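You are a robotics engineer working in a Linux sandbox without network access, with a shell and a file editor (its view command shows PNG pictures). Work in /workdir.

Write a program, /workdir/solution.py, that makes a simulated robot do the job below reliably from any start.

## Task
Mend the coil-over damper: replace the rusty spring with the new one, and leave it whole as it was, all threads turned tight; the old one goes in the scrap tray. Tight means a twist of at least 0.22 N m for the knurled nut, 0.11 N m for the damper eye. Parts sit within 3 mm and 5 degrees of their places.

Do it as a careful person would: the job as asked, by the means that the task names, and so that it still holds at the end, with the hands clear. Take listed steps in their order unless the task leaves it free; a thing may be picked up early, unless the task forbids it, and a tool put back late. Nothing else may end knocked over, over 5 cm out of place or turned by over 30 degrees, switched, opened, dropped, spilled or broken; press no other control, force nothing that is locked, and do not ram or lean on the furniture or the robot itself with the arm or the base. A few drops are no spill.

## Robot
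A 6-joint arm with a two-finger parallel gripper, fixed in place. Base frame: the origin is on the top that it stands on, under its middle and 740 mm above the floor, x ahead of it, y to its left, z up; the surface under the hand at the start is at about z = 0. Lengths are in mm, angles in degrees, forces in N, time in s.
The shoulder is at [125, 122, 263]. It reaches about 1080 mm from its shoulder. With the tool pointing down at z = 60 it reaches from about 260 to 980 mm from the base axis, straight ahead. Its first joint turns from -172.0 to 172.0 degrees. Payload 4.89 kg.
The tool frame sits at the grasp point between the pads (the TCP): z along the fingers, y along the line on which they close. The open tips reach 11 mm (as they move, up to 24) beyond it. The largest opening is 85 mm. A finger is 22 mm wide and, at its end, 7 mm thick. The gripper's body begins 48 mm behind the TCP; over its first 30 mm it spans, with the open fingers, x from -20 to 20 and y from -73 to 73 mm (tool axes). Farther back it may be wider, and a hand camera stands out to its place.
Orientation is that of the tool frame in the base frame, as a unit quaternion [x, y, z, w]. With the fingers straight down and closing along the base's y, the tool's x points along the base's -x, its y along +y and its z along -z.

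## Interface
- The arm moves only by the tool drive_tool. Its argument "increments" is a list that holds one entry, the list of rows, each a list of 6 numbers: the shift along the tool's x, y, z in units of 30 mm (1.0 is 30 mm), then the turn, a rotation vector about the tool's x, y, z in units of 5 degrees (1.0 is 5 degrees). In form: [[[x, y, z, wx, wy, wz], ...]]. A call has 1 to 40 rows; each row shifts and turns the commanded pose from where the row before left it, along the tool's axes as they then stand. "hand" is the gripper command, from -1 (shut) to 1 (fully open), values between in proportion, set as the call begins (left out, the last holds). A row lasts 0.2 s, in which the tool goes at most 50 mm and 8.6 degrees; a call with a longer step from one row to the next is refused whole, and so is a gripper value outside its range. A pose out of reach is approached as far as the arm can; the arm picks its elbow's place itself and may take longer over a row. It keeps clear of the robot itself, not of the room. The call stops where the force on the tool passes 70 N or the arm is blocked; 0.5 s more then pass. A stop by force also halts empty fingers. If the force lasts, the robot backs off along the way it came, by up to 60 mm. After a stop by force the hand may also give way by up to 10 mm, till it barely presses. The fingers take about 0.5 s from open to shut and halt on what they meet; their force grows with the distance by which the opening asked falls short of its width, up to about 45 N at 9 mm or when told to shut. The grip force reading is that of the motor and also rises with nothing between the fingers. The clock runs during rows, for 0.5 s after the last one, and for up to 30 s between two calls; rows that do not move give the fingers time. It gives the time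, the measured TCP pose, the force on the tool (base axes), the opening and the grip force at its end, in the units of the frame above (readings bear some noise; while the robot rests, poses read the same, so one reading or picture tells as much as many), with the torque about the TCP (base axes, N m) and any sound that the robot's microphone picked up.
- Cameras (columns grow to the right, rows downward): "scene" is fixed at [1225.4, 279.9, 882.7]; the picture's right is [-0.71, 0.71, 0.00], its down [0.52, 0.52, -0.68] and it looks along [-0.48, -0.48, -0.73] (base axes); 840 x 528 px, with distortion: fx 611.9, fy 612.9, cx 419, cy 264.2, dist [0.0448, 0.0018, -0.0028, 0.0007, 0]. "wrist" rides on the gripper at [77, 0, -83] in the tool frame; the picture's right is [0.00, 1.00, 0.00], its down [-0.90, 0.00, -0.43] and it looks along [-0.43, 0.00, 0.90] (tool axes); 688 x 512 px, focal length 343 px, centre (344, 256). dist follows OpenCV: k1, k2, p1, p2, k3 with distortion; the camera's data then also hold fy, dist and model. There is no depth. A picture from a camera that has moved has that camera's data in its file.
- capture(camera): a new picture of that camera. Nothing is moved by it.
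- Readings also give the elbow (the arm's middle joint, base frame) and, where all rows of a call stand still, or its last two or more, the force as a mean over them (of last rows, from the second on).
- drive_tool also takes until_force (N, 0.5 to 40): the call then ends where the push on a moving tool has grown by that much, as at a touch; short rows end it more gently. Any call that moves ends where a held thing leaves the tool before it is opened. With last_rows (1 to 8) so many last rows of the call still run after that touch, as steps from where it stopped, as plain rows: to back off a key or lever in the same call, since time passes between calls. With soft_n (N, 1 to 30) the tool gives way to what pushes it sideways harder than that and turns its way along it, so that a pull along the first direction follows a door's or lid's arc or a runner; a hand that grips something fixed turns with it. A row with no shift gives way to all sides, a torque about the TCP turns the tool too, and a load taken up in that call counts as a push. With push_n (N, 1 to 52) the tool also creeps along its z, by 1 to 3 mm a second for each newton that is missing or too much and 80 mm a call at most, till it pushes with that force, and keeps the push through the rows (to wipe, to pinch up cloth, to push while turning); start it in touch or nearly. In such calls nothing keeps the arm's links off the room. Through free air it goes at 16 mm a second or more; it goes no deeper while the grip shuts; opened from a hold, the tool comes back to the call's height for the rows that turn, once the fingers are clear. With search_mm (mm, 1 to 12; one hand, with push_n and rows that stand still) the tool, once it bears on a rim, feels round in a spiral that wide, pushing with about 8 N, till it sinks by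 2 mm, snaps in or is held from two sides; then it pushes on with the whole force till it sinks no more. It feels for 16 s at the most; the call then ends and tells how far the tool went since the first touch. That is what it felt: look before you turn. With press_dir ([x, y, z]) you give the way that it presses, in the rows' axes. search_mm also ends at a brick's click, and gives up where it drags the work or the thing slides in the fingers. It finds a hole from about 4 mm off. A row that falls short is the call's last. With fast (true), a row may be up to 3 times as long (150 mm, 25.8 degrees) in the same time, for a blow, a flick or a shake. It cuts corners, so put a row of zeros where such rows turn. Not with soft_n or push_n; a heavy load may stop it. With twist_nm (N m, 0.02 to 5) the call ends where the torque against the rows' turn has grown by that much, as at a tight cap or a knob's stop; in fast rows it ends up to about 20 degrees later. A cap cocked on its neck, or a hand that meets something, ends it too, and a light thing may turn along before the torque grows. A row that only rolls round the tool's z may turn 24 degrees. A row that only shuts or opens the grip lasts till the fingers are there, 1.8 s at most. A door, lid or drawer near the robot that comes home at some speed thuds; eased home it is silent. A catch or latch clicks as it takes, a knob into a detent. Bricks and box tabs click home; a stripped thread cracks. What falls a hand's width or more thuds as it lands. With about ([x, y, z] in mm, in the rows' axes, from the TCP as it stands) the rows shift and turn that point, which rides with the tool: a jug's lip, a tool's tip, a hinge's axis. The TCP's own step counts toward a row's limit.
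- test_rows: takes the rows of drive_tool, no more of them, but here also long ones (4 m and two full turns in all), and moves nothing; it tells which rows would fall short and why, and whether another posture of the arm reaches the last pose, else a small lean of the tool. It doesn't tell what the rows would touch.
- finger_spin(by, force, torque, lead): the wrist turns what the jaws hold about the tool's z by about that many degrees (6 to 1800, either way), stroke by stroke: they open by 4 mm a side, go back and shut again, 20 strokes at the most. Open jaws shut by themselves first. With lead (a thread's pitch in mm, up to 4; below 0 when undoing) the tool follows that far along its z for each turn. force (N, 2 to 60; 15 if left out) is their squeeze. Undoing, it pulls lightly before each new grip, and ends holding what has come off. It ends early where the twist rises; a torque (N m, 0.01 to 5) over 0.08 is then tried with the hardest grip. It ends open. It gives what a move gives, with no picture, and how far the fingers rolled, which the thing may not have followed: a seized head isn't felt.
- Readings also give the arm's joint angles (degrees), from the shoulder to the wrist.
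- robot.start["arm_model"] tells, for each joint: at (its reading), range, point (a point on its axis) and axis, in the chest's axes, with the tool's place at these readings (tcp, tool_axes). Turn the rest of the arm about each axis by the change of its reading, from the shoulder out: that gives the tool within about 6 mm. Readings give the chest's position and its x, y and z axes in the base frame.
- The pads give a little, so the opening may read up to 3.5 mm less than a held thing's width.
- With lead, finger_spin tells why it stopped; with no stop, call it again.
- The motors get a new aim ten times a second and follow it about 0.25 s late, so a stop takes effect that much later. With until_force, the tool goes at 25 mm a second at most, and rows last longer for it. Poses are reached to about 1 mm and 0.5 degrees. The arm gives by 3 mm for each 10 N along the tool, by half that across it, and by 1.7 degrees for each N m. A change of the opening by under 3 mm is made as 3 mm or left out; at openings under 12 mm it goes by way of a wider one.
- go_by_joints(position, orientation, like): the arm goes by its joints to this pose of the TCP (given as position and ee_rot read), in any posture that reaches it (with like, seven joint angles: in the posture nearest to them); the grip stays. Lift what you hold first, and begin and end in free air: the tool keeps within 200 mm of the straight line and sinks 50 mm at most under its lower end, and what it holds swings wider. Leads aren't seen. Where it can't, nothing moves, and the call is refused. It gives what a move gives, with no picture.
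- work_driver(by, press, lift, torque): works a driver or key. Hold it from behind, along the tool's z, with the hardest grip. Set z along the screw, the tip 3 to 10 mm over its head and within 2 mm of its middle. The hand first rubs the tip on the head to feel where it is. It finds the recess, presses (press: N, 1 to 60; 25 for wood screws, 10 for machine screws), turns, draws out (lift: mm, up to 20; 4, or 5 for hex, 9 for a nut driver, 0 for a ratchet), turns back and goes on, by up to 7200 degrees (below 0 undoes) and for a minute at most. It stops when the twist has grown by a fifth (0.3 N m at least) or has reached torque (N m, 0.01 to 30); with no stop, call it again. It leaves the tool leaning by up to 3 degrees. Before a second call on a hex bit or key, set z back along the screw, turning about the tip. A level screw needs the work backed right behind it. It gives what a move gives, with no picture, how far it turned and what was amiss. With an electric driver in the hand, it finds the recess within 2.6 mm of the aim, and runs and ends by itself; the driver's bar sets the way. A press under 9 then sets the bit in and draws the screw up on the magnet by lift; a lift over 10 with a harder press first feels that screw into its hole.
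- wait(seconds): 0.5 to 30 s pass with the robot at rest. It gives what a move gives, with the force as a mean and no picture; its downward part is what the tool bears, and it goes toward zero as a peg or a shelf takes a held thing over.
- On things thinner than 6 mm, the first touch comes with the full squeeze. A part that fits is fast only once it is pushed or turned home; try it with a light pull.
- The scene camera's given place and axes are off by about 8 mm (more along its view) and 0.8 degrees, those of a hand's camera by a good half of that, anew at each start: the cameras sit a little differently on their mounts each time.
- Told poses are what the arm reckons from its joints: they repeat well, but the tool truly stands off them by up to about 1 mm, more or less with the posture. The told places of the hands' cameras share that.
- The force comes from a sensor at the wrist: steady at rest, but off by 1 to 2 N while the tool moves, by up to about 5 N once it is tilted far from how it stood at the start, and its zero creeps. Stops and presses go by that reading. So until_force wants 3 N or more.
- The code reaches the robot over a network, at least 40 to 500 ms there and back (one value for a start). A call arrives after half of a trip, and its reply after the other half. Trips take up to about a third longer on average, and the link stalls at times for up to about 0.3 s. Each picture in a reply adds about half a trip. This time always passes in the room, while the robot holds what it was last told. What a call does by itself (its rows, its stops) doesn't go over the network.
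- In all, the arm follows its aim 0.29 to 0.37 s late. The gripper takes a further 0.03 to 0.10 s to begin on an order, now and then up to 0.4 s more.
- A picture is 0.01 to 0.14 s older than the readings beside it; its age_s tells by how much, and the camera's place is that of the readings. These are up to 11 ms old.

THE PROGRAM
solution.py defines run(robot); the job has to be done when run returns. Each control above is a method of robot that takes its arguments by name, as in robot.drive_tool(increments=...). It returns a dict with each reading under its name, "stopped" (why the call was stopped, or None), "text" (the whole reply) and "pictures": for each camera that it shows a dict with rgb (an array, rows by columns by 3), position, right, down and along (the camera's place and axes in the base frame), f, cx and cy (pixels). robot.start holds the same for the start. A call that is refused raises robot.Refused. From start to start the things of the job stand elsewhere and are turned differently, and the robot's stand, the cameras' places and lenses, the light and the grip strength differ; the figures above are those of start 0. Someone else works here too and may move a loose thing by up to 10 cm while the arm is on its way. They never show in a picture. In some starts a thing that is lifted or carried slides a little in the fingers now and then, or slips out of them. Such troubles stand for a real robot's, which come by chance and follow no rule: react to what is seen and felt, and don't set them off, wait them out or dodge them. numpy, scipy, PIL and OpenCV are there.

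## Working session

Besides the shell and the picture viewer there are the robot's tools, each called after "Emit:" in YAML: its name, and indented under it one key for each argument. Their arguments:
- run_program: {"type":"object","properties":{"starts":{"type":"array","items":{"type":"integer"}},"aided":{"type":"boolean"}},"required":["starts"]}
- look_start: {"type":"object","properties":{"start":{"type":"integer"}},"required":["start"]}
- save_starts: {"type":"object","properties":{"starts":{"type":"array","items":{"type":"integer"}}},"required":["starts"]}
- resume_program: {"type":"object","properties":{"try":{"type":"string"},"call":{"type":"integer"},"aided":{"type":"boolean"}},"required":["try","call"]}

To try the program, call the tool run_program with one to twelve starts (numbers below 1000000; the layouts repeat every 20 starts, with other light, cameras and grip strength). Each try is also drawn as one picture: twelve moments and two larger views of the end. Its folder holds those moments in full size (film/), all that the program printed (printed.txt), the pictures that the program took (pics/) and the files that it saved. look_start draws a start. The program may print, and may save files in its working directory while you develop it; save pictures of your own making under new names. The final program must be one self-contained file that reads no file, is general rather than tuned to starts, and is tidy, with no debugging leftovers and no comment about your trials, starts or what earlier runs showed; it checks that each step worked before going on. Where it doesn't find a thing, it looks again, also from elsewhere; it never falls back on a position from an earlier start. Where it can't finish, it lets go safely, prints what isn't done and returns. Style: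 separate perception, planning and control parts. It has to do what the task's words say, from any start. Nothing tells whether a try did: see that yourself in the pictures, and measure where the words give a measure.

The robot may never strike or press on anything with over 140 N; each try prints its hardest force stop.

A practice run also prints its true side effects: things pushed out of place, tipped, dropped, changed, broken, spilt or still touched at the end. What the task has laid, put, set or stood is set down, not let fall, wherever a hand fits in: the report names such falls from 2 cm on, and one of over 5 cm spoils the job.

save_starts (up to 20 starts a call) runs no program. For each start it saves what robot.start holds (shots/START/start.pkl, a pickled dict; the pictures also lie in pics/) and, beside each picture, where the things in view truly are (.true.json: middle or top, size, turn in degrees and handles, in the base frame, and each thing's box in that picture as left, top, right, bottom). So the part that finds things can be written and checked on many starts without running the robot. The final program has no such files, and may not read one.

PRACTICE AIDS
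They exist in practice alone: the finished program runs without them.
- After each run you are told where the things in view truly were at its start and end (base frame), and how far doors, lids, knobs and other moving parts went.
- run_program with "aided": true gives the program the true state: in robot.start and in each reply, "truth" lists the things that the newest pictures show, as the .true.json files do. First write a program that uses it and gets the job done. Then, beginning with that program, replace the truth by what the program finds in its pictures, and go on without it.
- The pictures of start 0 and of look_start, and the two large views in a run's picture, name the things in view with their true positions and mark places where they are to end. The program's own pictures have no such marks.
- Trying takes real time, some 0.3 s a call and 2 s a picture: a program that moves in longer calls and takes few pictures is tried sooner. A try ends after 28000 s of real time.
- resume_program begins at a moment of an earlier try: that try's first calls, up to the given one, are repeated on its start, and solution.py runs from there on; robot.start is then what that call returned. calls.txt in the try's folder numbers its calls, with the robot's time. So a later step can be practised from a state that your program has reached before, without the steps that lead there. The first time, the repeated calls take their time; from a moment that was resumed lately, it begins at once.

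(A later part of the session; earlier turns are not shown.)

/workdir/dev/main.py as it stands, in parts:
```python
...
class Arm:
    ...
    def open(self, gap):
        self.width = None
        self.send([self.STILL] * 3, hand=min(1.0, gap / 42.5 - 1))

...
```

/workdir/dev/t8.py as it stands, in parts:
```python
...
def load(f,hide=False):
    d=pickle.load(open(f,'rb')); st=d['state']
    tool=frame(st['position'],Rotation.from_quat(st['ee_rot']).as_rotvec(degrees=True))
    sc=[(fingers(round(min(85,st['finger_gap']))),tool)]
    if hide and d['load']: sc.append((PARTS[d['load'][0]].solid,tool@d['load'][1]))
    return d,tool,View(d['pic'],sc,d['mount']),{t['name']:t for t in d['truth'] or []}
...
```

View /workdir/runs/031_start123/film.png

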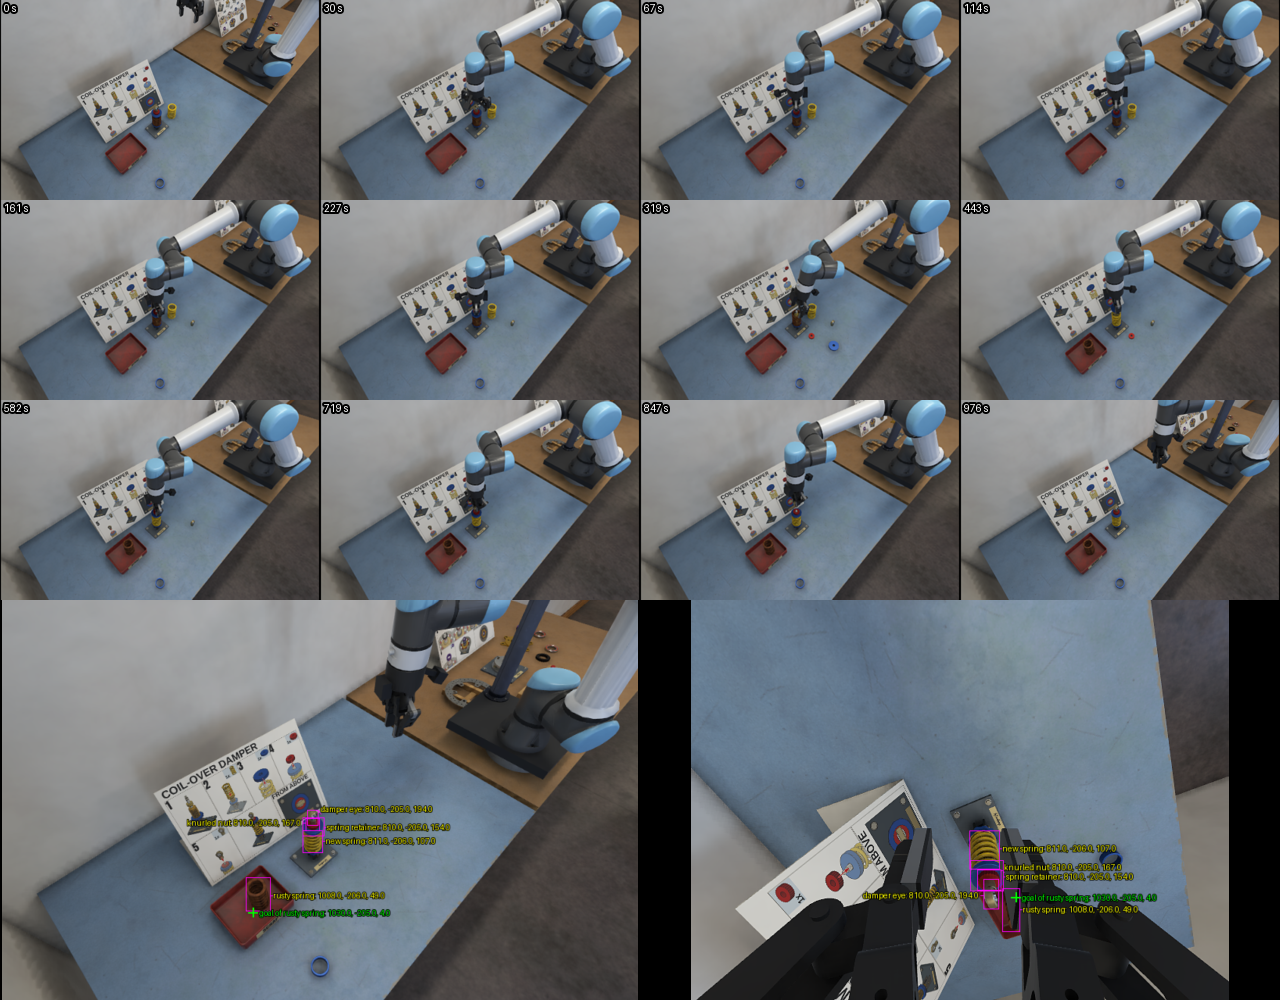

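Emit:
run_program:
  starts: [127,128,129,130,131,132,133,134,135,136,137,138]
  aided: false

```text
start 127: the program ran to its end; ended at 838 s after 412 calls; force stops 0; side effects: none; picture: runs/032_start127/film.png
truly, at the start (base frame, mm): new spring middle [631.0, -202.0, 45.0], turned 86.0 degrees; spring retainer middle [760.0, -155.0, 154.0], turned 180.0 degrees; knurled nut middle [760.0, -155.0, 167.0], turned -180.0 degrees; damper eye middle [760.0, -155.0, 194.0], turned 180.0 degrees; rusty spring middle [760.0, -155.0, 107.0], turned 180.0 degrees; scrap tray top [980.0, -155.0, 4.0], turned 180.0 degrees
truly, at the end (base frame, mm): new spring middle [760.0, -155.0, 107.0], turned 82.0 degrees; spring retainer middle [760.0, -155.0, 154.0], turned 164.0 degrees; knurled nut middle [760.0, -155.0, 167.0], turned -72.0 degrees; damper eye middle [760.0, -155.0, 194.0], turned -179.0 degrees; rusty spring middle [981.0, -154.0, 49.0], turned -180.0 degrees
Setback: the part slipped out of the fingers.
The damper is mended and the rusty spring is scrapped.

start 128: the program ran to its end; ended at 1097 s after 564 calls; force stops 0; side effects: none; picture: runs/032_start128/film.png
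truly, at the start (base frame, mm): new spring middle [265.0, -485.0, 45.0], turned -49.0 degrees; spring retainer middle [463.0, -682.0, 154.0], turned 135.0 degrees; knurled nut middle [463.0, -682.0, 167.0], turned 135.0 degrees; damper eye middle [463.0, -682.0, 194.0], turned 135.0 degrees; rusty spring middle [463.0, -682.0, 107.0], turned 135.0 degrees; scrap tray top [619.0, -838.0, 4.0], turned 135.0 degrees
truly, at the end (base frame, mm): new spring middle [463.0, -683.0, 107.0], turned -61.0 degrees; spring retainer middle [463.0, -682.0, 154.0], turned 139.0 degrees; knurled nut middle [463.0, -682.0, 167.0], turned -155.0 degrees; damper eye middle [463.0, -682.0, 194.0], turned 134.0 degrees; rusty spring middle [618.0, -840.0, 49.0], turned 166.0 degrees
The damper is mended and the rusty spring is scrapped.

start 129: the program ran to its end; ended at 738 s after 400 calls; force stops 0; side effects: none; picture: runs/032_start129/film.png
truly, at the start (base frame, mm): new spring middle [856.0, -249.0, 45.0], turned -123.0 degrees; spring retainer middle [810.0, -155.0, 154.0], turned 180.0 degrees; knurled nut middle [810.0, -155.0, 167.0], turned -180.0 degrees; damper eye middle [810.0, -155.0, 194.0], turned 180.0 degrees; rusty spring middle [810.0, -155.0, 107.0], turned 180.0 degrees; scrap tray top [1030.0, -155.0, 4.0], turned 180.0 degrees
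truly, at the end (base frame, mm): new spring middle [808.0, -155.0, 107.0], turned -138.0 degrees; spring retainer middle [810.0, -155.0, 154.0], turned 164.0 degrees; knurled nut middle [810.0, -155.0, 167.0], turned -84.0 degrees; damper eye middle [810.0, -155.0, 194.0], turned 178.0 degrees; rusty spring middle [1006.0, -155.0, 49.0], turned -180.0 degrees
The damper is mended and the rusty spring is scrapped.

start 130: the program ran to its end; ended at 760 s after 391 calls; force stops 0; side effects: none; picture: runs/032_start130/film.png
truly, at the start (base frame, mm): new spring middle [602.0, -58.0, 45.0], turned 106.0 degrees; spring retainer middle [810.0, -155.0, 154.0], turned 180.0 degrees; knurled nut middle [810.0, -155.0, 167.0], turned -180.0 degrees; damper eye middle [810.0, -155.0, 194.0], turned 180.0 degrees; rusty spring middle [810.0, -155.0, 107.0], turned 180.0 degrees; scrap tray top [1030.0, -155.0, 4.0], turned 180.0 degrees
truly, at the end (base frame, mm): new spring middle [809.0, -155.0, 107.0], turned 92.0 degrees; spring retainer middle [810.0, -155.0, 154.0], turned 166.0 degrees; knurled nut middle [810.0, -155.0, 167.0], turned -85.0 degrees; damper eye middle [810.0, -155.0, 194.0], turned -178.0 degrees; rusty spring middle [1009.0, -153.0, 49.0], turned -180.0 degrees
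The damper is mended and the rusty spring is scrapped.

start 131: the program ran to its end; ended at 902 s after 484 calls; force stops 0; side effects: none; picture: runs/032_start131/film.png
truly, at the start (base frame, mm): new spring middle [747.0, -263.0, 45.0], turned 128.0 degrees; spring retainer middle [810.0, -155.0, 154.0], turned 180.0 degrees; knurled nut middle [810.0, -155.0, 167.0], turned -180.0 degrees; damper eye middle [810.0, -155.0, 194.0], turned 180.0 degrees; rusty spring middle [810.0, -155.0, 107.0], turned 180.0 degrees; scrap tray top [1030.0, -155.0, 4.0], turned 180.0 degrees
truly, at the end (base frame, mm): new spring middle [811.0, -154.0, 107.0], turned 128.0 degrees; spring retainer middle [810.0, -155.0, 154.0], turned 177.0 degrees; knurled nut middle [810.0, -155.0, 167.0], turned -74.0 degrees; damper eye middle [810.0, -155.0, 194.0], turned 179.0 degrees; rusty spring middle [1005.0, -155.0, 49.0], turned -180.0 degrees; scrap tray top [1030.0, -155.0, 4.0], turned 180.0 degrees
Setback: the part slipped out of the fingers.
Setback: the part slipped out of the fingers.
Setback: the part slipped out of the fingers.
The damper is mended and the rusty spring is scrapped.

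start 132: the program ran to its end; ended at 806 s after 394 calls; force stops 0; side effects: none; picture: runs/032_start132/film.png
truly, at the start (base frame, mm): new spring middle [790.0, -37.0, 45.0], turned 141.0 degrees; spring retainer middle [760.0, -155.0, 154.0], turned 180.0 degrees; knurled nut middle [760.0, -155.0, 167.0], turned 180.0 degrees; damper eye middle [760.0, -155.0, 194.0], turned 180.0 degrees; rusty spring middle [760.0, -155.0, 107.0], turned 180.0 degrees; scrap tray top [980.0, -155.0, 4.0], turned 180.0 degrees
truly, at the end (base frame, mm): new spring middle [760.0, -154.0, 107.0], turned 125.0 degrees; spring retainer middle [760.0, -155.0, 154.0], turned 164.0 degrees; knurled nut middle [760.0, -155.0, 167.0], turned -78.0 degrees; damper eye middle [760.0, -155.0, 194.0], turned -179.0 degrees; rusty spring middle [981.0, -156.0, 49.0], turned -180.0 degrees; leaflet middle [638.0, -373.0, 133.0], turned 171.0 degrees
The damper is mended and the rusty spring is scrapped.

start 133: the program ran to its end; ended at 701 s after 393 calls; force stops 0; side effects: none; picture: runs/032_start133/film.png
truly, at the start (base frame, mm): new spring middle [660.0, -103.0, 45.0], turned -126.0 degrees; spring retainer middle [810.0, -155.0, 154.0], turned 180.0 degrees; knurled nut middle [810.0, -155.0, 167.0], turned -180.0 degrees; damper eye middle [810.0, -155.0, 194.0], turned 180.0 degrees; rusty spring middle [810.0, -155.0, 107.0], turned 180.0 degrees; scrap tray top [1030.0, -155.0, 4.0], turned 180.0 degrees
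truly, at the end (base frame, mm): new spring middle [809.0, -155.0, 107.0], turned -141.0 degrees; spring retainer middle [810.0, -155.0, 154.0], turned 164.0 degrees; knurled nut middle [810.0, -155.0, 167.0], turned -78.0 degrees; damper eye middle [810.0, -155.0, 194.0], turned 180.0 degrees; rusty spring middle [1007.0, -156.0, 49.0], turned -179.0 degrees
The damper is mended and the rusty spring is scrapped.

start 134: the program ran to its end; ended at 775 s after 411 calls; force stops 0; side effects: none; picture: runs/032_start134/film.png
truly, at the start (base frame, mm): new spring middle [667.0, -92.0, 45.0], turned 84.0 degrees; spring retainer middle [760.0, -155.0, 154.0], turned 180.0 degrees; knurled nut middle [760.0, -155.0, 167.0], turned -180.0 degrees; damper eye middle [760.0, -155.0, 194.0], turned 180.0 degrees; rusty spring middle [760.0, -155.0, 107.0], turned 180.0 degrees; scrap tray top [980.0, -155.0, 4.0], turned 180.0 degrees
truly, at the end (base frame, mm): new spring middle [761.0, -155.0, 107.0], turned 70.0 degrees; spring retainer middle [760.0, -155.0, 154.0], turned 165.0 degrees; knurled nut middle [760.0, -155.0, 167.0], turned -60.0 degrees; damper eye middle [760.0, -155.0, 194.0], turned -179.0 degrees; rusty spring middle [982.0, -154.0, 49.0], turned -180.0 degrees; scrap tray top [980.0, -155.0, 4.0], turned -180.0 degrees
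Setback: the damper eye has slid too far in the fingers.
The damper is mended and the rusty spring is scrapped.

start 135: the program ran to its end; ended at 803 s after 416 calls; force stops 0; side effects: none; picture: runs/032_start135/film.png
truly, at the start (base frame, mm): new spring middle [890.0, -174.0, 45.0], turned 108.0 degrees; spring retainer middle [810.0, -155.0, 154.0], turned 180.0 degrees; knurled nut middle [810.0, -155.0, 167.0], turned -180.0 degrees; damper eye middle [810.0, -155.0, 194.0], turned 180.0 degrees; rusty spring middle [810.0, -155.0, 107.0], turned 180.0 degrees; scrap tray top [1030.0, -155.0, 4.0], turned 180.0 degrees
truly, at the end (base frame, mm): new spring middle [811.0, -156.0, 107.0], turned 136.0 degrees; spring retainer middle [810.0, -155.0, 154.0], turned 165.0 degrees; knurled nut middle [810.0, -155.0, 167.0], turned -75.0 degrees; damper eye middle [810.0, -155.0, 194.0], turned 178.0 degrees; rusty spring middle [1006.0, -156.0, 49.0], turned -179.0 degrees; leaflet middle [734.0, -404.0, 133.0], turned -161.0 degrees
The damper is mended and the rusty spring is scrapped.

start 136: the program ran to its end; ended at 981 s after 566 calls; force stops 0; side effects: scrap tray was pushed out of place; picture: runs/032_start136/film.png
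truly, at the start (base frame, mm): new spring middle [722.0, -128.0, 45.0], turned -168.0 degrees; spring retainer middle [810.0, -155.0, 154.0], turned 180.0 degrees; knurled nut middle [810.0, -155.0, 167.0], turned 180.0 degrees; damper eye middle [810.0, -155.0, 194.0], turned 180.0 degrees; rusty spring middle [810.0, -155.0, 107.0], turned 180.0 degrees; scrap tray top [1030.0, -155.0, 4.0], turned 180.0 degrees
truly, at the end (base frame, mm): new spring middle [809.0, -154.0, 107.0], turned -166.0 degrees; spring retainer middle [810.0, -155.0, 154.0], turned 165.0 degrees; knurled nut middle [810.0, -155.0, 167.0], turned -68.0 degrees; damper eye middle [810.0, -155.0, 194.0], turned 179.0 degrees; rusty spring middle [1151.0, -150.0, 46.0], turned -137.0 degrees; scrap tray top [1115.0, -195.0, 4.0], turned -162.0 degrees; leaflet middle [720.0, -403.0, 133.0], turned -179.0 degrees
Setback: the part slipped out of the fingers.
The rusty spring has fallen into the tray and is left as it lies.
Setback: the part slipped out of the fingers.
The damper is mended and the rusty spring is scrapped.

start 137: the program ran to its end; ended at 796 s after 393 calls; force stops 0; side effects: none; picture: runs/032_start137/film.png
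truly, at the start (base frame, mm): new spring middle [317.0, -496.0, 45.0], turned -144.0 degrees; spring retainer middle [463.0, -682.0, 154.0], turned 135.0 degrees; knurled nut middle [463.0, -682.0, 167.0], turned 135.0 degrees; damper eye middle [463.0, -682.0, 194.0], turned 135.0 degrees; rusty spring middle [463.0, -682.0, 107.0], turned 135.0 degrees; scrap tray top [619.0, -838.0, 4.0], turned 135.0 degrees
truly, at the end (base frame, mm): new spring middle [463.0, -683.0, 107.0], turned -155.0 degrees; spring retainer middle [463.0, -682.0, 154.0], turned 121.0 degrees; knurled nut middle [463.0, -682.0, 167.0], turned -108.0 degrees; damper eye middle [463.0, -682.0, 194.0], turned 135.0 degrees; rusty spring middle [624.0, -837.0, 49.0], turned 166.0 degrees
The damper is mended and the rusty spring is scrapped.

start 138: the program ran to its end; ended at 852 s after 420 calls; force stops 0; side effects: none; picture: runs/032_start138/film.png
truly, at the start (base frame, mm): new spring middle [760.0, -32.0, 45.0], turned -16.0 degrees; spring retainer middle [810.0, -205.0, 154.0], turned 180.0 degrees; knurled nut middle [810.0, -205.0, 167.0], turned -180.0 degrees; damper eye middle [810.0, -205.0, 194.0], turned 180.0 degrees; rusty spring middle [810.0, -205.0, 107.0], turned 180.0 degrees; scrap tray top [1030.0, -205.0, 4.0], turned 180.0 degrees
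truly, at the end (base frame, mm): new spring middle [810.0, -205.0, 107.0], turned -32.0 degrees; spring retainer middle [810.0, -205.0, 154.0], turned 170.0 degrees; knurled nut middle [810.0, -205.0, 167.0], turned 75.0 degrees; damper eye middle [810.0, -205.0, 194.0], turned -176.0 degrees; rusty spring middle [1004.0, -205.0, 49.0], turned -170.0 degrees
Setback: the part slipped out of the fingers.
The damper is mended and the rusty spring is scrapped.
```

```bash
cd /workdir && md5sum solution.py dev/main.py && grep -n "wait" runs/032_start136/calls.txt; grep capture runs/032_start136/calls.txt | awk '{printf "%s@%s ", $1, $2}'; echo; ls runs/032_start136/pics | grep png | tr '\n' ' '
```

```text
db4620691d8e09559635038019e40d4e  solution.py
db4620691d8e09559635038019e40d4e  dev/main.py
182:182 328.0 s wait
206:206 374.6 s wait
1@0.1 3@2.5 5@5.0 7@10.4 9@16.1 11@18.7 13@22.2 15@25.8 17@29.3 78@136.4 80@141.8 82@143.8 88@152.2 142@260.0 144@265.4 146@267.3 152@275.1 155@280.9 158@284.6 161@288.6 163@292.9 165@294.8 171@302.9 174@309.8 177@314.9 180@320.9 187@334.8 189@338.8 191@341.7 193@347.2 195@351.0 197@353.9 200@361.0 203@365.8 211@381.4 213@386.4 215@391.4 218@395.8 221@400.6 224@404.1 226@409.2 228@411.1 235@428.8 238@434.7 241@438.5 244@441.9 246@445.9 248@447.8 254@458.4 257@464.0 260@467.7 263@471.4 266@481.5 268@483.4 329@597.9 332@603.2 335@608.3 338@611.7 341@617.2 343@619.2 422@744.7 490@854.8 493@861.2 495@863.1 565@976.0 
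000_scene.png 000_wrist.png 001_scene.png 003_wrist.png 005_wrist.png 008_wrist.png 011_wrist.png 013_wrist.png 016_wrist.png 018_wrist.png 021_wrist.png 099_wrist.png 102_wrist.png 104_wrist.png 111_wrist.png 174_wrist.png 176_wrist.png 178_wrist.png 185_wrist.png 188_wrist.png 191_wrist.png 195_wrist.png 197_wrist.png 199_wrist.png 205_wrist.png 209_wrist.png 212_wrist.png 215_wrist.png 223_wrist.png 225_wrist.png 228_wrist.png 230_wrist.png 232_wrist.png 234_wrist.png 238_wrist.png 241_wrist.png 250_wrist.png 252_wrist.png 254_wrist.png 257_wrist.png 260_wrist.png 264_wrist.png 266_wrist.png 268_wrist.png 276_wrist.png 279_wrist.png 282_wrist.png 285_wrist.png 287_wrist.png 290_wrist.png 296_wrist.png 299_wrist.png 302_wrist.png 305_wrist.png 309_wrist.png 311_wrist.png 376_wrist.png 379_wrist.png 382_wrist.png 385_wrist.png 389_wrist.png 391_wrist.png 473_wrist.png 544_wrist.png 547_wrist.png 549_wrist.png 621_wrist.png 
```

View /workdir/runs/032_start136/film.png

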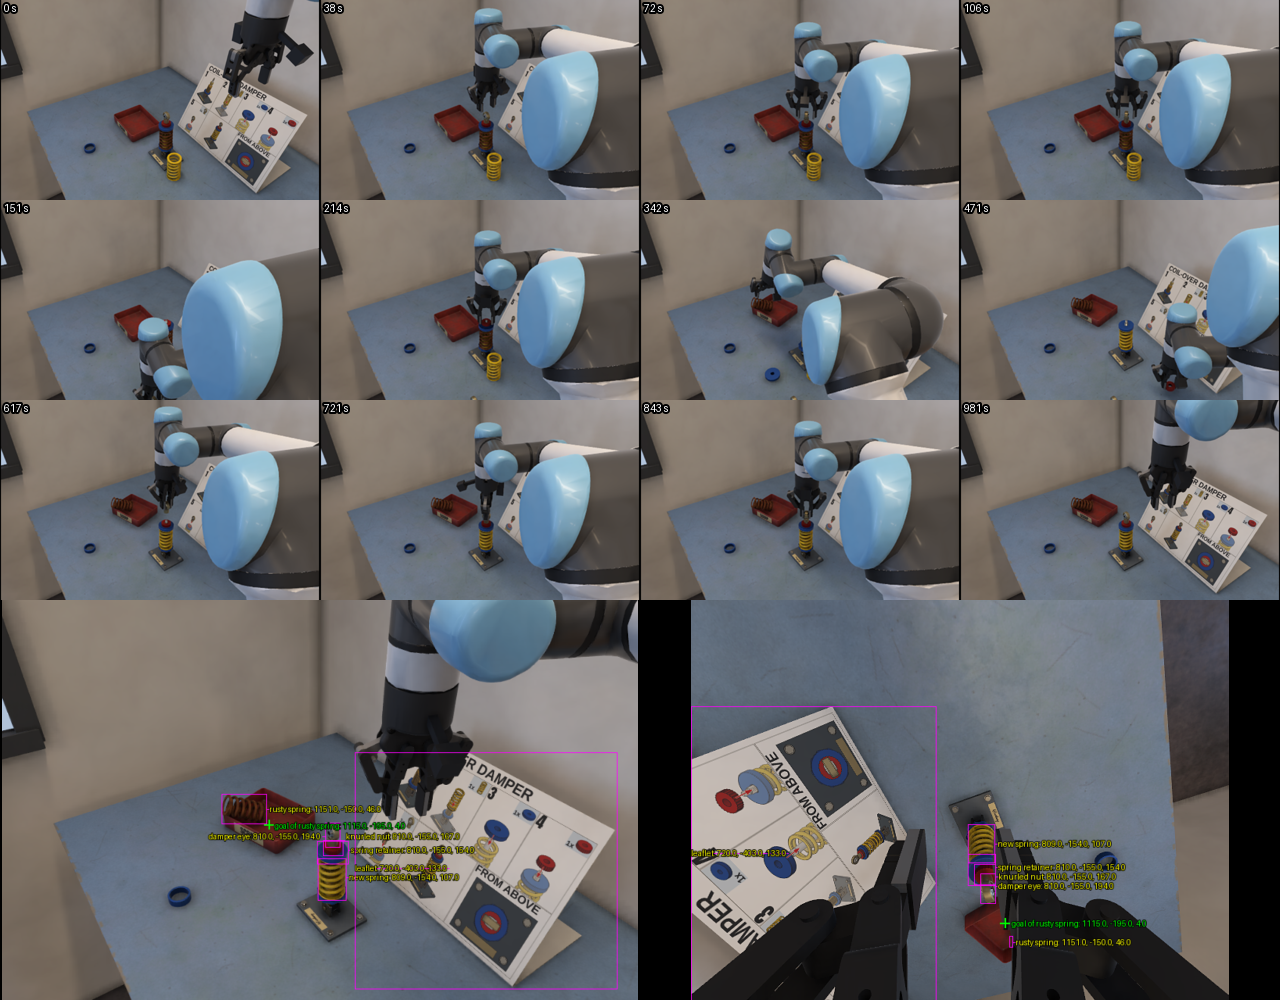

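```bash
cd /workdir && python3 - <<'E'
from PIL import Image
import numpy as np, json
ns=['209','212','215','223','225','228']
ims=[np.array(Image.open(f'runs/032_start136/pics/{n}_wrist.png').convert('RGB')) for n in ns]
for n in ns: print(n,json.load(open(f'runs/032_start136/pics/{n}_wrist.json'))['position'])
Image.fromarray(np.vstack([np.hstack(ims[:3]),np.hstack(ims[3:])])).resize((1548,768)).save('/tmp/m.png')
E
sed -n 174,188p runs/032_start136/calls.txt
```

```text
209 [714.4, -129.8, 245.1]
212 [716.3, -129.9, 207.7]
215 [716.3, -129.7, 341.4]
223 [736.3, -108.8, 412.4]
225 [938.7, -269.8, 285.7]
228 [891.4, -86.2, 252.3]
174 309.8 s capture
175 311.2 s drive_tool
176 314.8 s drive_tool
177 314.9 s capture
178 316.7 s drive_tool
179 320.8 s drive_tool
180 320.9 s capture
181 323.4 s drive_tool
182 328.0 s wait
183 329.5 s drive_tool
184 331.1 s drive_tool
185 332.8 s drive_tool
186 334.7 s drive_tool
187 334.8 s capture
188 338.6 s drive_tool
```

View /tmp/m.png

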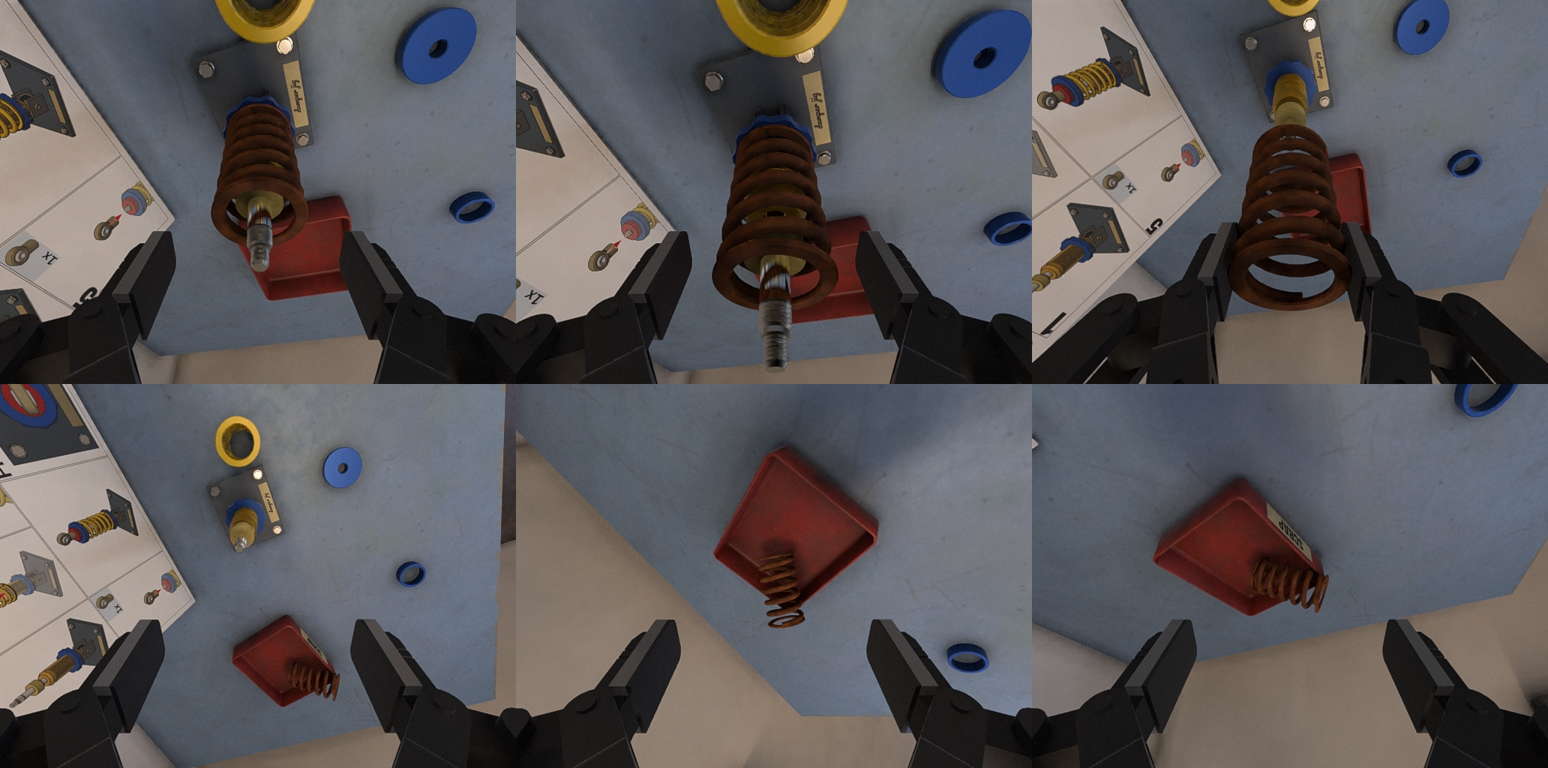

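```bash
cd /workdir && md5sum solution.py dev/main.py dev/main_v10.py && wc -l solution.py && grep -n "^def \|^class \|    def " solution.py && ls runs | tail -15
```

```text
db4620691d8e09559635038019e40d4e  solution.py
db4620691d8e09559635038019e40d4e  dev/main.py
db4620691d8e09559635038019e40d4e  dev/main_v10.py
1563 solution.py
19:class Setback(Exception):
23:class Stuck(Setback):
31:def frame(point=(0, 0, 0), turn=(0, 0, 0)):
39:def spin(angle):
43:def pitch(angle):
47:def rise(height):
51:def nudge(pose, pivot, shift, turn):
56:def turn_of(pose):
60:def apply(pose, points):
64:def heading(vector):
68:def tilt(pose):
72:def wrap(angle, period=360):
76:def circle(count):
81:def box(x, y, z):
85:def drum(radius, low, high, bevel=0.0, sides=40):
90:def posture(point, yaw, lean=(0, 0)):
95:def angles(tool):
103:def easy_yaw(point):
108:def glide(start, end, step=25):
117:class Solid:
120:    def __init__(self, *pieces, colour=None):
129:    def skin(self):
136:    def heights(self, pose):
140:    def distance(self, pose, points):
148:    def hides(self, pose, eye, points):
167:class Thread:
175:class Part:
187:    def round(self):
191:    def entry(self):
196:    def flip(self):
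200:    def grasp(self, turn=0, swing=0, station=None):
206:    def resting(self, turn):
211:    def rests(self):
218:    def lying(self):
247:def tip_reach(gap):
253:def fingers(gap):
279:def ramp(value, width):
283:def sample(image, pixels):
289:class View:
292:    def __init__(self, picture, screens=(), mount=np.eye(4)):
313:    def share(self, colour):
327:    def project(self, points, camera=None):
338:    def shows(self, points, screens=()):
345:    def amid_bench(self, points):
352:def contrast(view, solid, poses, screens):
373:def hunt(views, group, poses, screens=(), least=0.25, doubt=0.25):
394:def grid(centre, radius, step):
401:def scatter(points, rests):
408:def outline(view, solid, pose, screens):
430:def find_edges(view, colour, pixels, normals, reach):
443:def refine(views, model, spread, screens=(), reaches=(10, 6, 3, 2)):
449:    def misses(x):
475:def settle(views, solid, guess, screens=(), spread=(5, 5, 0, 0, 0, 10), reaches=(14, 10, 6, 3, 2)):
477:    def moved(x):
484:def find_damper(views):
490:def calibrate(views, damper):
492:    def fit(yaw, reaches):
493:        def model(x):
507:def fit_leaflet(views, guess, screens):
511:def find_leaflet(overview, views, near, screens):
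521:def fit_tray(views, guess, screens):
525:def find_tray(views, near, radius, screens, least=0.3):
533:def find_body(views, solid, choices, screens):
540:def loosen(views, solid, fit, screens, freedom):
546:def measure_hold(view, part, tool, hold, gap):
549:    def slid(start, x):
552:    def fit(start, askew):
557:    def pinched(pose):
571:def bare_bench(views, centre, screens):
589:class World:
592:    def __init__(self):
596:    def put(self, part, pose):
599:    def pose(self, key):
602:    def bodies(self, *left_out):
605:    def room(self, points, *left_out):
609:    def bare(self, point):
614:    def places(self, part, centre, radius, step):
624:    def on_rod(self, pose):
627:    def mounted(self, part):
630:    def damper_keys(self):
633:    def in_tray(self, part, pose):
637:    def tray_goals(self, part):
643:    def bench_goals(self, part, rests, reach, near=None):
658:    def block(self, point):
663:class Kinematics:
666:    def __init__(self, start):
676:    def wrists(self, tools):
691:    def links(self, tool):
706:class Plan:
713:class Planner:
716:    def __init__(self, world, kinematics):
720:    def clearance(self, tool, gap, load=None, left_out=()):
733:    def ladder(self, tool):
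744:    def route(self, start, goal, gap, load):
746:        def clear(tool):
750:        def climbs(end):
763:    def vantages(self, point):
775:    def vantage_pair(self, point):
777:        def sight(tool):
780:        def merit(tool):
786:    def strain(self, part, pose, tool, gap):
796:    def grasps(self, part, pose, swings):
809:    def effort(self, tools):
819:    def destination(self, part, hold, width, goals, spare=0):
833:    def transfer(self, part, goals, swings, current):
854:    def can_stand_up(self, part, pose):
859:    def drag(self, part):
861:        def room(shift):
864:        def cost(shift):
887:class Arm:
894:    def __init__(self, robot):
901:    def pose(self):
905:    def gap(self):
909:    def lift_force(self):
913:    def twist(self):
916:    def tare(self):
920:    def yaw_limits(self):
924:    def send(self, rows, **options):
942:    def follow(self, poses, still=0, **options):
947:    def fly(self, poses, **options):
955:    def feel(self, goal, step=3, force=4):
959:    def lift(self, height, step=10, still=0):
962:    def bear(self, force):
971:    def roll(self, angle, step=23, still=0, **options):
976:    def search(self, radius, force):
980:    def open(self, gap):
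984:    def grip(self, width):
990:    def wait(self, seconds):
994:class Mechanic:
997:    def __init__(self, robot):
1006:    def travel(self, goal):
1012:    def look(self, hide_load=True):
1019:    def overview(self):
1022:    def look_from(self, tool):
1026:    def spot_damper(self, overview):
1037:    def survey(self):
1084:    def near_views(self, part, offsets):
1097:    def far_views(self, part):
1105:    def locate(self, part):
1125:    def inspect(self, part, point):
1139:    def recheck(self, part):
1141:        def offset(pose):
1156:    def refind(self, part, views, fit):
1169:    def lose(self, part):
1172:    def track_tray(self, views):
1183:    def track_leaflet(self, views):
1189:    def check_hold(self):
1201:    def approach(self, part, goals, swings):
1217:    def take(self, part, goals, swings):
1239:    def choose(self, goals):
1247:    def carry(self, goal, lift):
1254:    def foot(self):
1258:    def lower(self, floor, slack):
1265:    def release(self):
1274:    def leave(self, goal):
1282:    def set_down(self, goals):
1290:    def put_aside(self):
1306:    def rearrange(self, part):
1316:    def draw_out(self, part):
1333:    def fetch(self, part, goals, swings):
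1344:    def stroke_start(self, part, yaw, way):
1349:    def regrip(self, part, foot, yaw, way):
1362:    def is_fast(self, extra=0.0):
1372:    def unscrew(self, part):
1388:    def check_way_up(self):
1397:    def start_thread(self, part):
1411:    def screw_home(self, part, left):
1432:    def remove(self, part):
1440:    def scrap(self, part):
1465:    def fit(self, part):
1496:    def fit_in_line(self, part):
1505:    def recover(self):
1522:    def let_go(self):
1528:    def withdraw(self):
1532:    def persist(self, step, *arguments):
1545:def run(robot):
031_start124
031_start125
031_start126
032_start127
032_start128
032_start129
032_start130
032_start131
032_start132
032_start133
032_start134
032_start135
032_start136
032_start137
032_start138
```

```bash
cd /workdir && d=$(ls -d runs/*_start136) && echo $d && ls $d && cat $d/printed.txt | head -80
```

```text
runs/032_start136
calls.txt
film
film.png
pics
printed.txt
solution.py
Setback: the part slipped out of the fingers.
The rusty spring has fallen into the tray and is left as it lies.
Setback: the part slipped out of the fingers.
The damper is mended and the rusty spring is scrapped.
```

```bash
cd /workdir && sed -n 1,260p solution.py
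```

```text
"""Mend a coil-over damper: swap its rusty spring for the new one and put the old one in the scrap tray.

The eye, the nut and the retainer come off and are parked on the bench; the springs are swapped; the
three parts go back on and the threads are turned tight. Things are found by fitting their outlines to
the pictures. Poses are 4 x 4 matrices in the base frame; lengths are in mm, angles in degrees.
"""
import itertools
import math
from dataclasses import dataclass
from functools import cached_property, lru_cache

import cv2
import numpy as np
from numpy.linalg import inv, norm
from scipy.spatial import ConvexHull
from scipy.spatial.transform import Rotation


class Setback(Exception):
    """A step did not go as it should."""


class Stuck(Setback):
    """A part lies where the hand cannot get at it."""


# ======================================================================================================
# Geometry
# ======================================================================================================

def frame(point=(0, 0, 0), turn=(0, 0, 0)):
    """The pose with this origin, turned by this rotation vector."""
    pose = np.eye(4)
    pose[:3, :3] = cv2.Rodrigues(np.radians(np.array(turn, float)))[0]
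    pose[:3, 3] = point
    return pose


def spin(angle):
    return frame(turn=(0, 0, angle))


def pitch(angle):
    return frame(turn=(0, angle, 0))


def rise(height):
    return frame((0, 0, height))


def nudge(pose, pivot, shift, turn):
    """The pose shifted, and turned about a point."""
    return frame(np.add(pivot, shift), turn) @ frame(np.negative(pivot)) @ pose


def turn_of(pose):
    return Rotation.from_matrix(pose[:3, :3]).as_rotvec(degrees=True)


def apply(pose, points):
    return np.asarray(points) @ pose[:3, :3].T + pose[:3, 3]


def heading(vector):
    return math.degrees(math.atan2(vector[1], vector[0]))


def tilt(pose):
    return math.degrees(math.acos(np.clip(pose[2, 2], -1, 1)))


def wrap(angle, period=360):
    return (angle + period / 2) % period - period / 2


def circle(count):
    angles = np.arange(count) * 2 * np.pi / count
    return np.stack([np.cos(angles), np.sin(angles)], 1)


def box(x, y, z):
    return np.array(list(itertools.product(x, y, z)), float)


def drum(radius, low, high, bevel=0.0, sides=40):
    rings = {(radius, low + bevel), (radius, high - bevel), (radius - bevel, low), (radius - bevel, high)}
    return np.array([[*(r * way), z] for r, z in sorted(rings) for way in circle(sides)])


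def posture(point, yaw, lean=(0, 0)):
    """A tool pose: fingers down, turned by yaw, then swung toward the level direction lean by its length."""
    return frame(point, (lean[1], -lean[0], 0)) @ spin(yaw) @ pitch(180)


def angles(tool):
    """Yaw and lean of a tool pose; the yaw is counted on from the middle of the wrist's range."""
    lean = tool[:2, 2] / max(norm(tool[:2, 2]), 1e-9) * (180 - tilt(tool))
    level = frame(turn=(-lean[1], lean[0], 0)) @ tool
    middle = easy_yaw(apply(tool, (0, 0, -240)))
    return middle + wrap(heading(level[:, 1]) - 90 - middle), lean


def easy_yaw(point):
    """The yaw at which the last joint is about in the middle of its range, with the wrist over this point."""
    return heading(point) - 11


def glide(start, end, step=25):
    """Tool poses from start (left out) to end, each within one row of the one before."""
    (yaw, lean), (end_yaw, end_lean) = angles(start), angles(end)
    shift, turn, swing = end[:3, 3] - start[:3, 3], end_yaw - yaw, end_lean - lean
    count = max(1, math.ceil(norm(shift) / step), math.ceil((abs(turn) + norm(swing)) / 8))
    return [posture(start[:3, 3] + part * shift, yaw + part * turn, lean + part * swing)
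            for part in np.arange(1, count + 1) / count]


class Solid:
    """A body made of convex pieces, each given by its corners."""

    def __init__(self, *pieces, colour=None):
        self.colour = colour
        self.pieces = pieces
        self.corners = np.vstack(pieces)
        self.middle = (self.corners.min(0) + self.corners.max(0)) / 2
        self.radius = norm(self.corners - self.middle, axis=1).max()
        self.planes = [np.unique(ConvexHull(piece).equations.round(4), axis=0) for piece in pieces]

    @cached_property
    def skin(self):
        """Points spread over the surface."""
        mix = np.array([(a, b, 16 - a - b) for a in range(17) for b in range(17 - a)]) / 16
        points = np.vstack([self.corners] + [(mix @ piece[ConvexHull(piece).simplices]).reshape(-1, 3)
                                             for piece in self.pieces])
        return points[np.unique(np.round(points / 9), axis=0, return_index=True)[1]]

    def heights(self, pose):
        z = apply(pose, self.corners)[:, 2]
        return z.min(), z.max()

    def distance(self, pose, points):
        """How far at least points lie outside the body; negative inside."""
        local = apply(inv(pose), points)
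        gaps = norm(local - self.middle, axis=1) - self.radius
        near = gaps < 100
        gaps[near] = np.min([(local[near] @ p[:, :3].T + p[:, 3]).max(1) for p in self.planes], 0)
        return gaps

    def hides(self, pose, eye, points):
        """Which of the lines from the eye to the points pass through the body."""
        eye, points = apply(inv(pose), eye), apply(inv(pose), points)
        hidden = np.zeros(len(points), bool)
        for planes in self.planes:
            speed = (points - eye) @ planes[:, :3].T + 1e-9
            when = -(planes[:, :3] @ eye + planes[:, 3]) / speed
            hidden |= np.where(speed < 0, when, 0).max(1) < np.where(speed > 0, when, 1).min(1).clip(max=1)
        return hidden


# ======================================================================================================
# Shapes and sizes of the things and of the hand. A thing's frame has its origin at its foot, z up.
# ======================================================================================================

UPRIGHT = [spin(yaw) for yaw in range(0, 360, 15)]


@dataclass(frozen=True)
class Thread:
    pitch: float
    turns: float
    torque: float       # to tighten with, N m
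    slack: float = 0    # by this angle it is tight before its last turn is full


@dataclass(frozen=True, eq=False)
class Part:
    name: str
    solid: Solid
    seat: float         # height of its foot on the damper
    widths: tuple       # across its y and its x
    stations: tuple     # heights at which it can be gripped; the first is the usual one
    bites: tuple        # how far the fingertips reach past a station: from above and from the side
    likeness: float     # the share of its outline that has to fit for it to count as seen
    symmetric: bool = False     # its two ends look alike
    thread: Thread = None

    @property
    def round(self):
        return self.widths[0] == self.widths[1]

    @property
    def entry(self):
        """The height of its foot where, put on the damper, it meets its thread or else its seat."""
        return self.seat + (self.thread.pitch * self.thread.turns if self.thread else 0)

    @property
    def flip(self):
        """The change of pose that turns it upside down in its place."""
        return nudge(np.eye(4), self.solid.middle, 0, (180, 0, 0))

    def grasp(self, turn=0, swing=0, station=None):
        """A tool pose in the part's frame, and the width between the pads."""
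        width = self.widths[round(turn / 90) % 2]
        return (rise(station or self.stations[0]) @ spin(turn) @ pitch(180 + swing)
                @ rise(self.bites[abs(swing) > 40] - tip_reach(width))), width

    def resting(self, turn):
        pose = turn @ frame(-self.solid.middle)
        return rise(-self.solid.heights(pose)[0]) @ pose

    @cached_property
    def rests(self):
        """The ways it can lie on the bench: upright, on its side and upside down."""
        upright = [spin(yaw) for yaw in range(0, 1 if self.round else 180, 15)]
        lying = [self.resting(spin(yaw) @ pitch(90) @ spin(90)) for yaw in range(0, 360, 15)]
        return [upright, lying] + [[self.flip]] * (self.round and not self.symmetric)

    @cached_property
    def lying(self):
        return [rest @ spin(side) for rest in self.rests[1] for side in (0, 180)]


EYE_RING = apply(frame((0, 0, 28.2), (90, 0, 0)), drum(14.4, -5.9, 5.9, 1))
EYE = Part('damper eye', Solid(drum(9, 0, 16, 0.8), EYE_RING, colour='brass'),
           seat=173, widths=(16, 29), stations=(28,), bites=(10, 10), likeness=0.35, thread=Thread(1.25, 4, 0.18, 6))
NUT = Part('knurled nut', Solid(drum(16.5, 0, 10), colour='red'), symmetric=True,
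           seat=162, widths=(33, 33), stations=(5, 16), bites=(3.2, 9), likeness=0.55, thread=Thread(1.5, 6, 0.38))
RETAINER = Part('spring retainer', Solid(drum(27, 6, 16, 0.7), drum(17, 0, 6), colour='blue'),
                seat=146, widths=(53, 53), stations=(11, 17), bites=(5, 5), likeness=0.6)
OLD_SPRING, NEW_SPRING = (Part(name, Solid(drum(24.8, 0, 90, 0.7), colour=colour), symmetric=True,
                               seat=62, widths=(50, 50), stations=(75, 50), bites=(11, 19), likeness=0.4)
                          for name, colour in (('rusty spring', 'rust'), ('new spring', 'yellow')))

SPACER = Solid(drum(22, 0, 15), colour='blue')
ROD_TOP, FOOT_TOP = 182, 12
DAMPER = Solid(box((-50, 50), (-40, 40), (0, FOOT_TOP)), drum(18, 0, 50, sides=12), drum(31, 50, 61, sides=12),
               drum(16, 61, 143, sides=12), drum(6, 143, ROD_TOP, sides=12))
TRAY_FLOOR, TRAY_RIM = 4, 40
TRAY_OUTLINE = Solid(np.vstack([drum(10, 2, 39, sides=16) + corner for corner in box((-75, 75), (-60, 60), [0])]),
                     colour='red')
TRAY = Solid(*(box((79 * way, 85 * way), (-70, 70), (0, 40)) for way in (1, -1)),
             *(box((-85, 85), (64 * way, 70 * way), (0, 40)) for way in (1, -1)))
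LEAFLET_FACE = apply(frame(turn=(28, 0, 0)), box((-212, 212), (-1, 0), (0, 303)))
LEAFLET_OUTLINE = Solid(LEAFLET_FACE, colour='not bench')
LEAFLET = Solid(np.vstack([LEAFLET_FACE, box((-212, 212), [-215], [0])]))


def tip_reach(gap):
    """How far the fingertips, which swing on links, reach past the TCP at this opening."""
    return 57 * math.sqrt(1 - (0.63 - (85 - gap) / 114) ** 2) - 33


@lru_cache(None)
def fingers(gap):
    tip, side = tip_reach(gap), gap / 2
    pad = np.vstack([box((-11, 11), (side, side + 8), (tip - 38, tip)),
                     box((-8, 8), [side + 14], (tip - 45, tip - 18))])
    link = np.vstack([box((-14, 14), (side + 4, side + 32), (tip - 52, tip - 39)),
                      box((-20, 20), (10, side / 2 + 52), [-62])])
    return Solid(*(piece * (1, way, 1) for piece in (pad, link) for way in (1, -1)))
```

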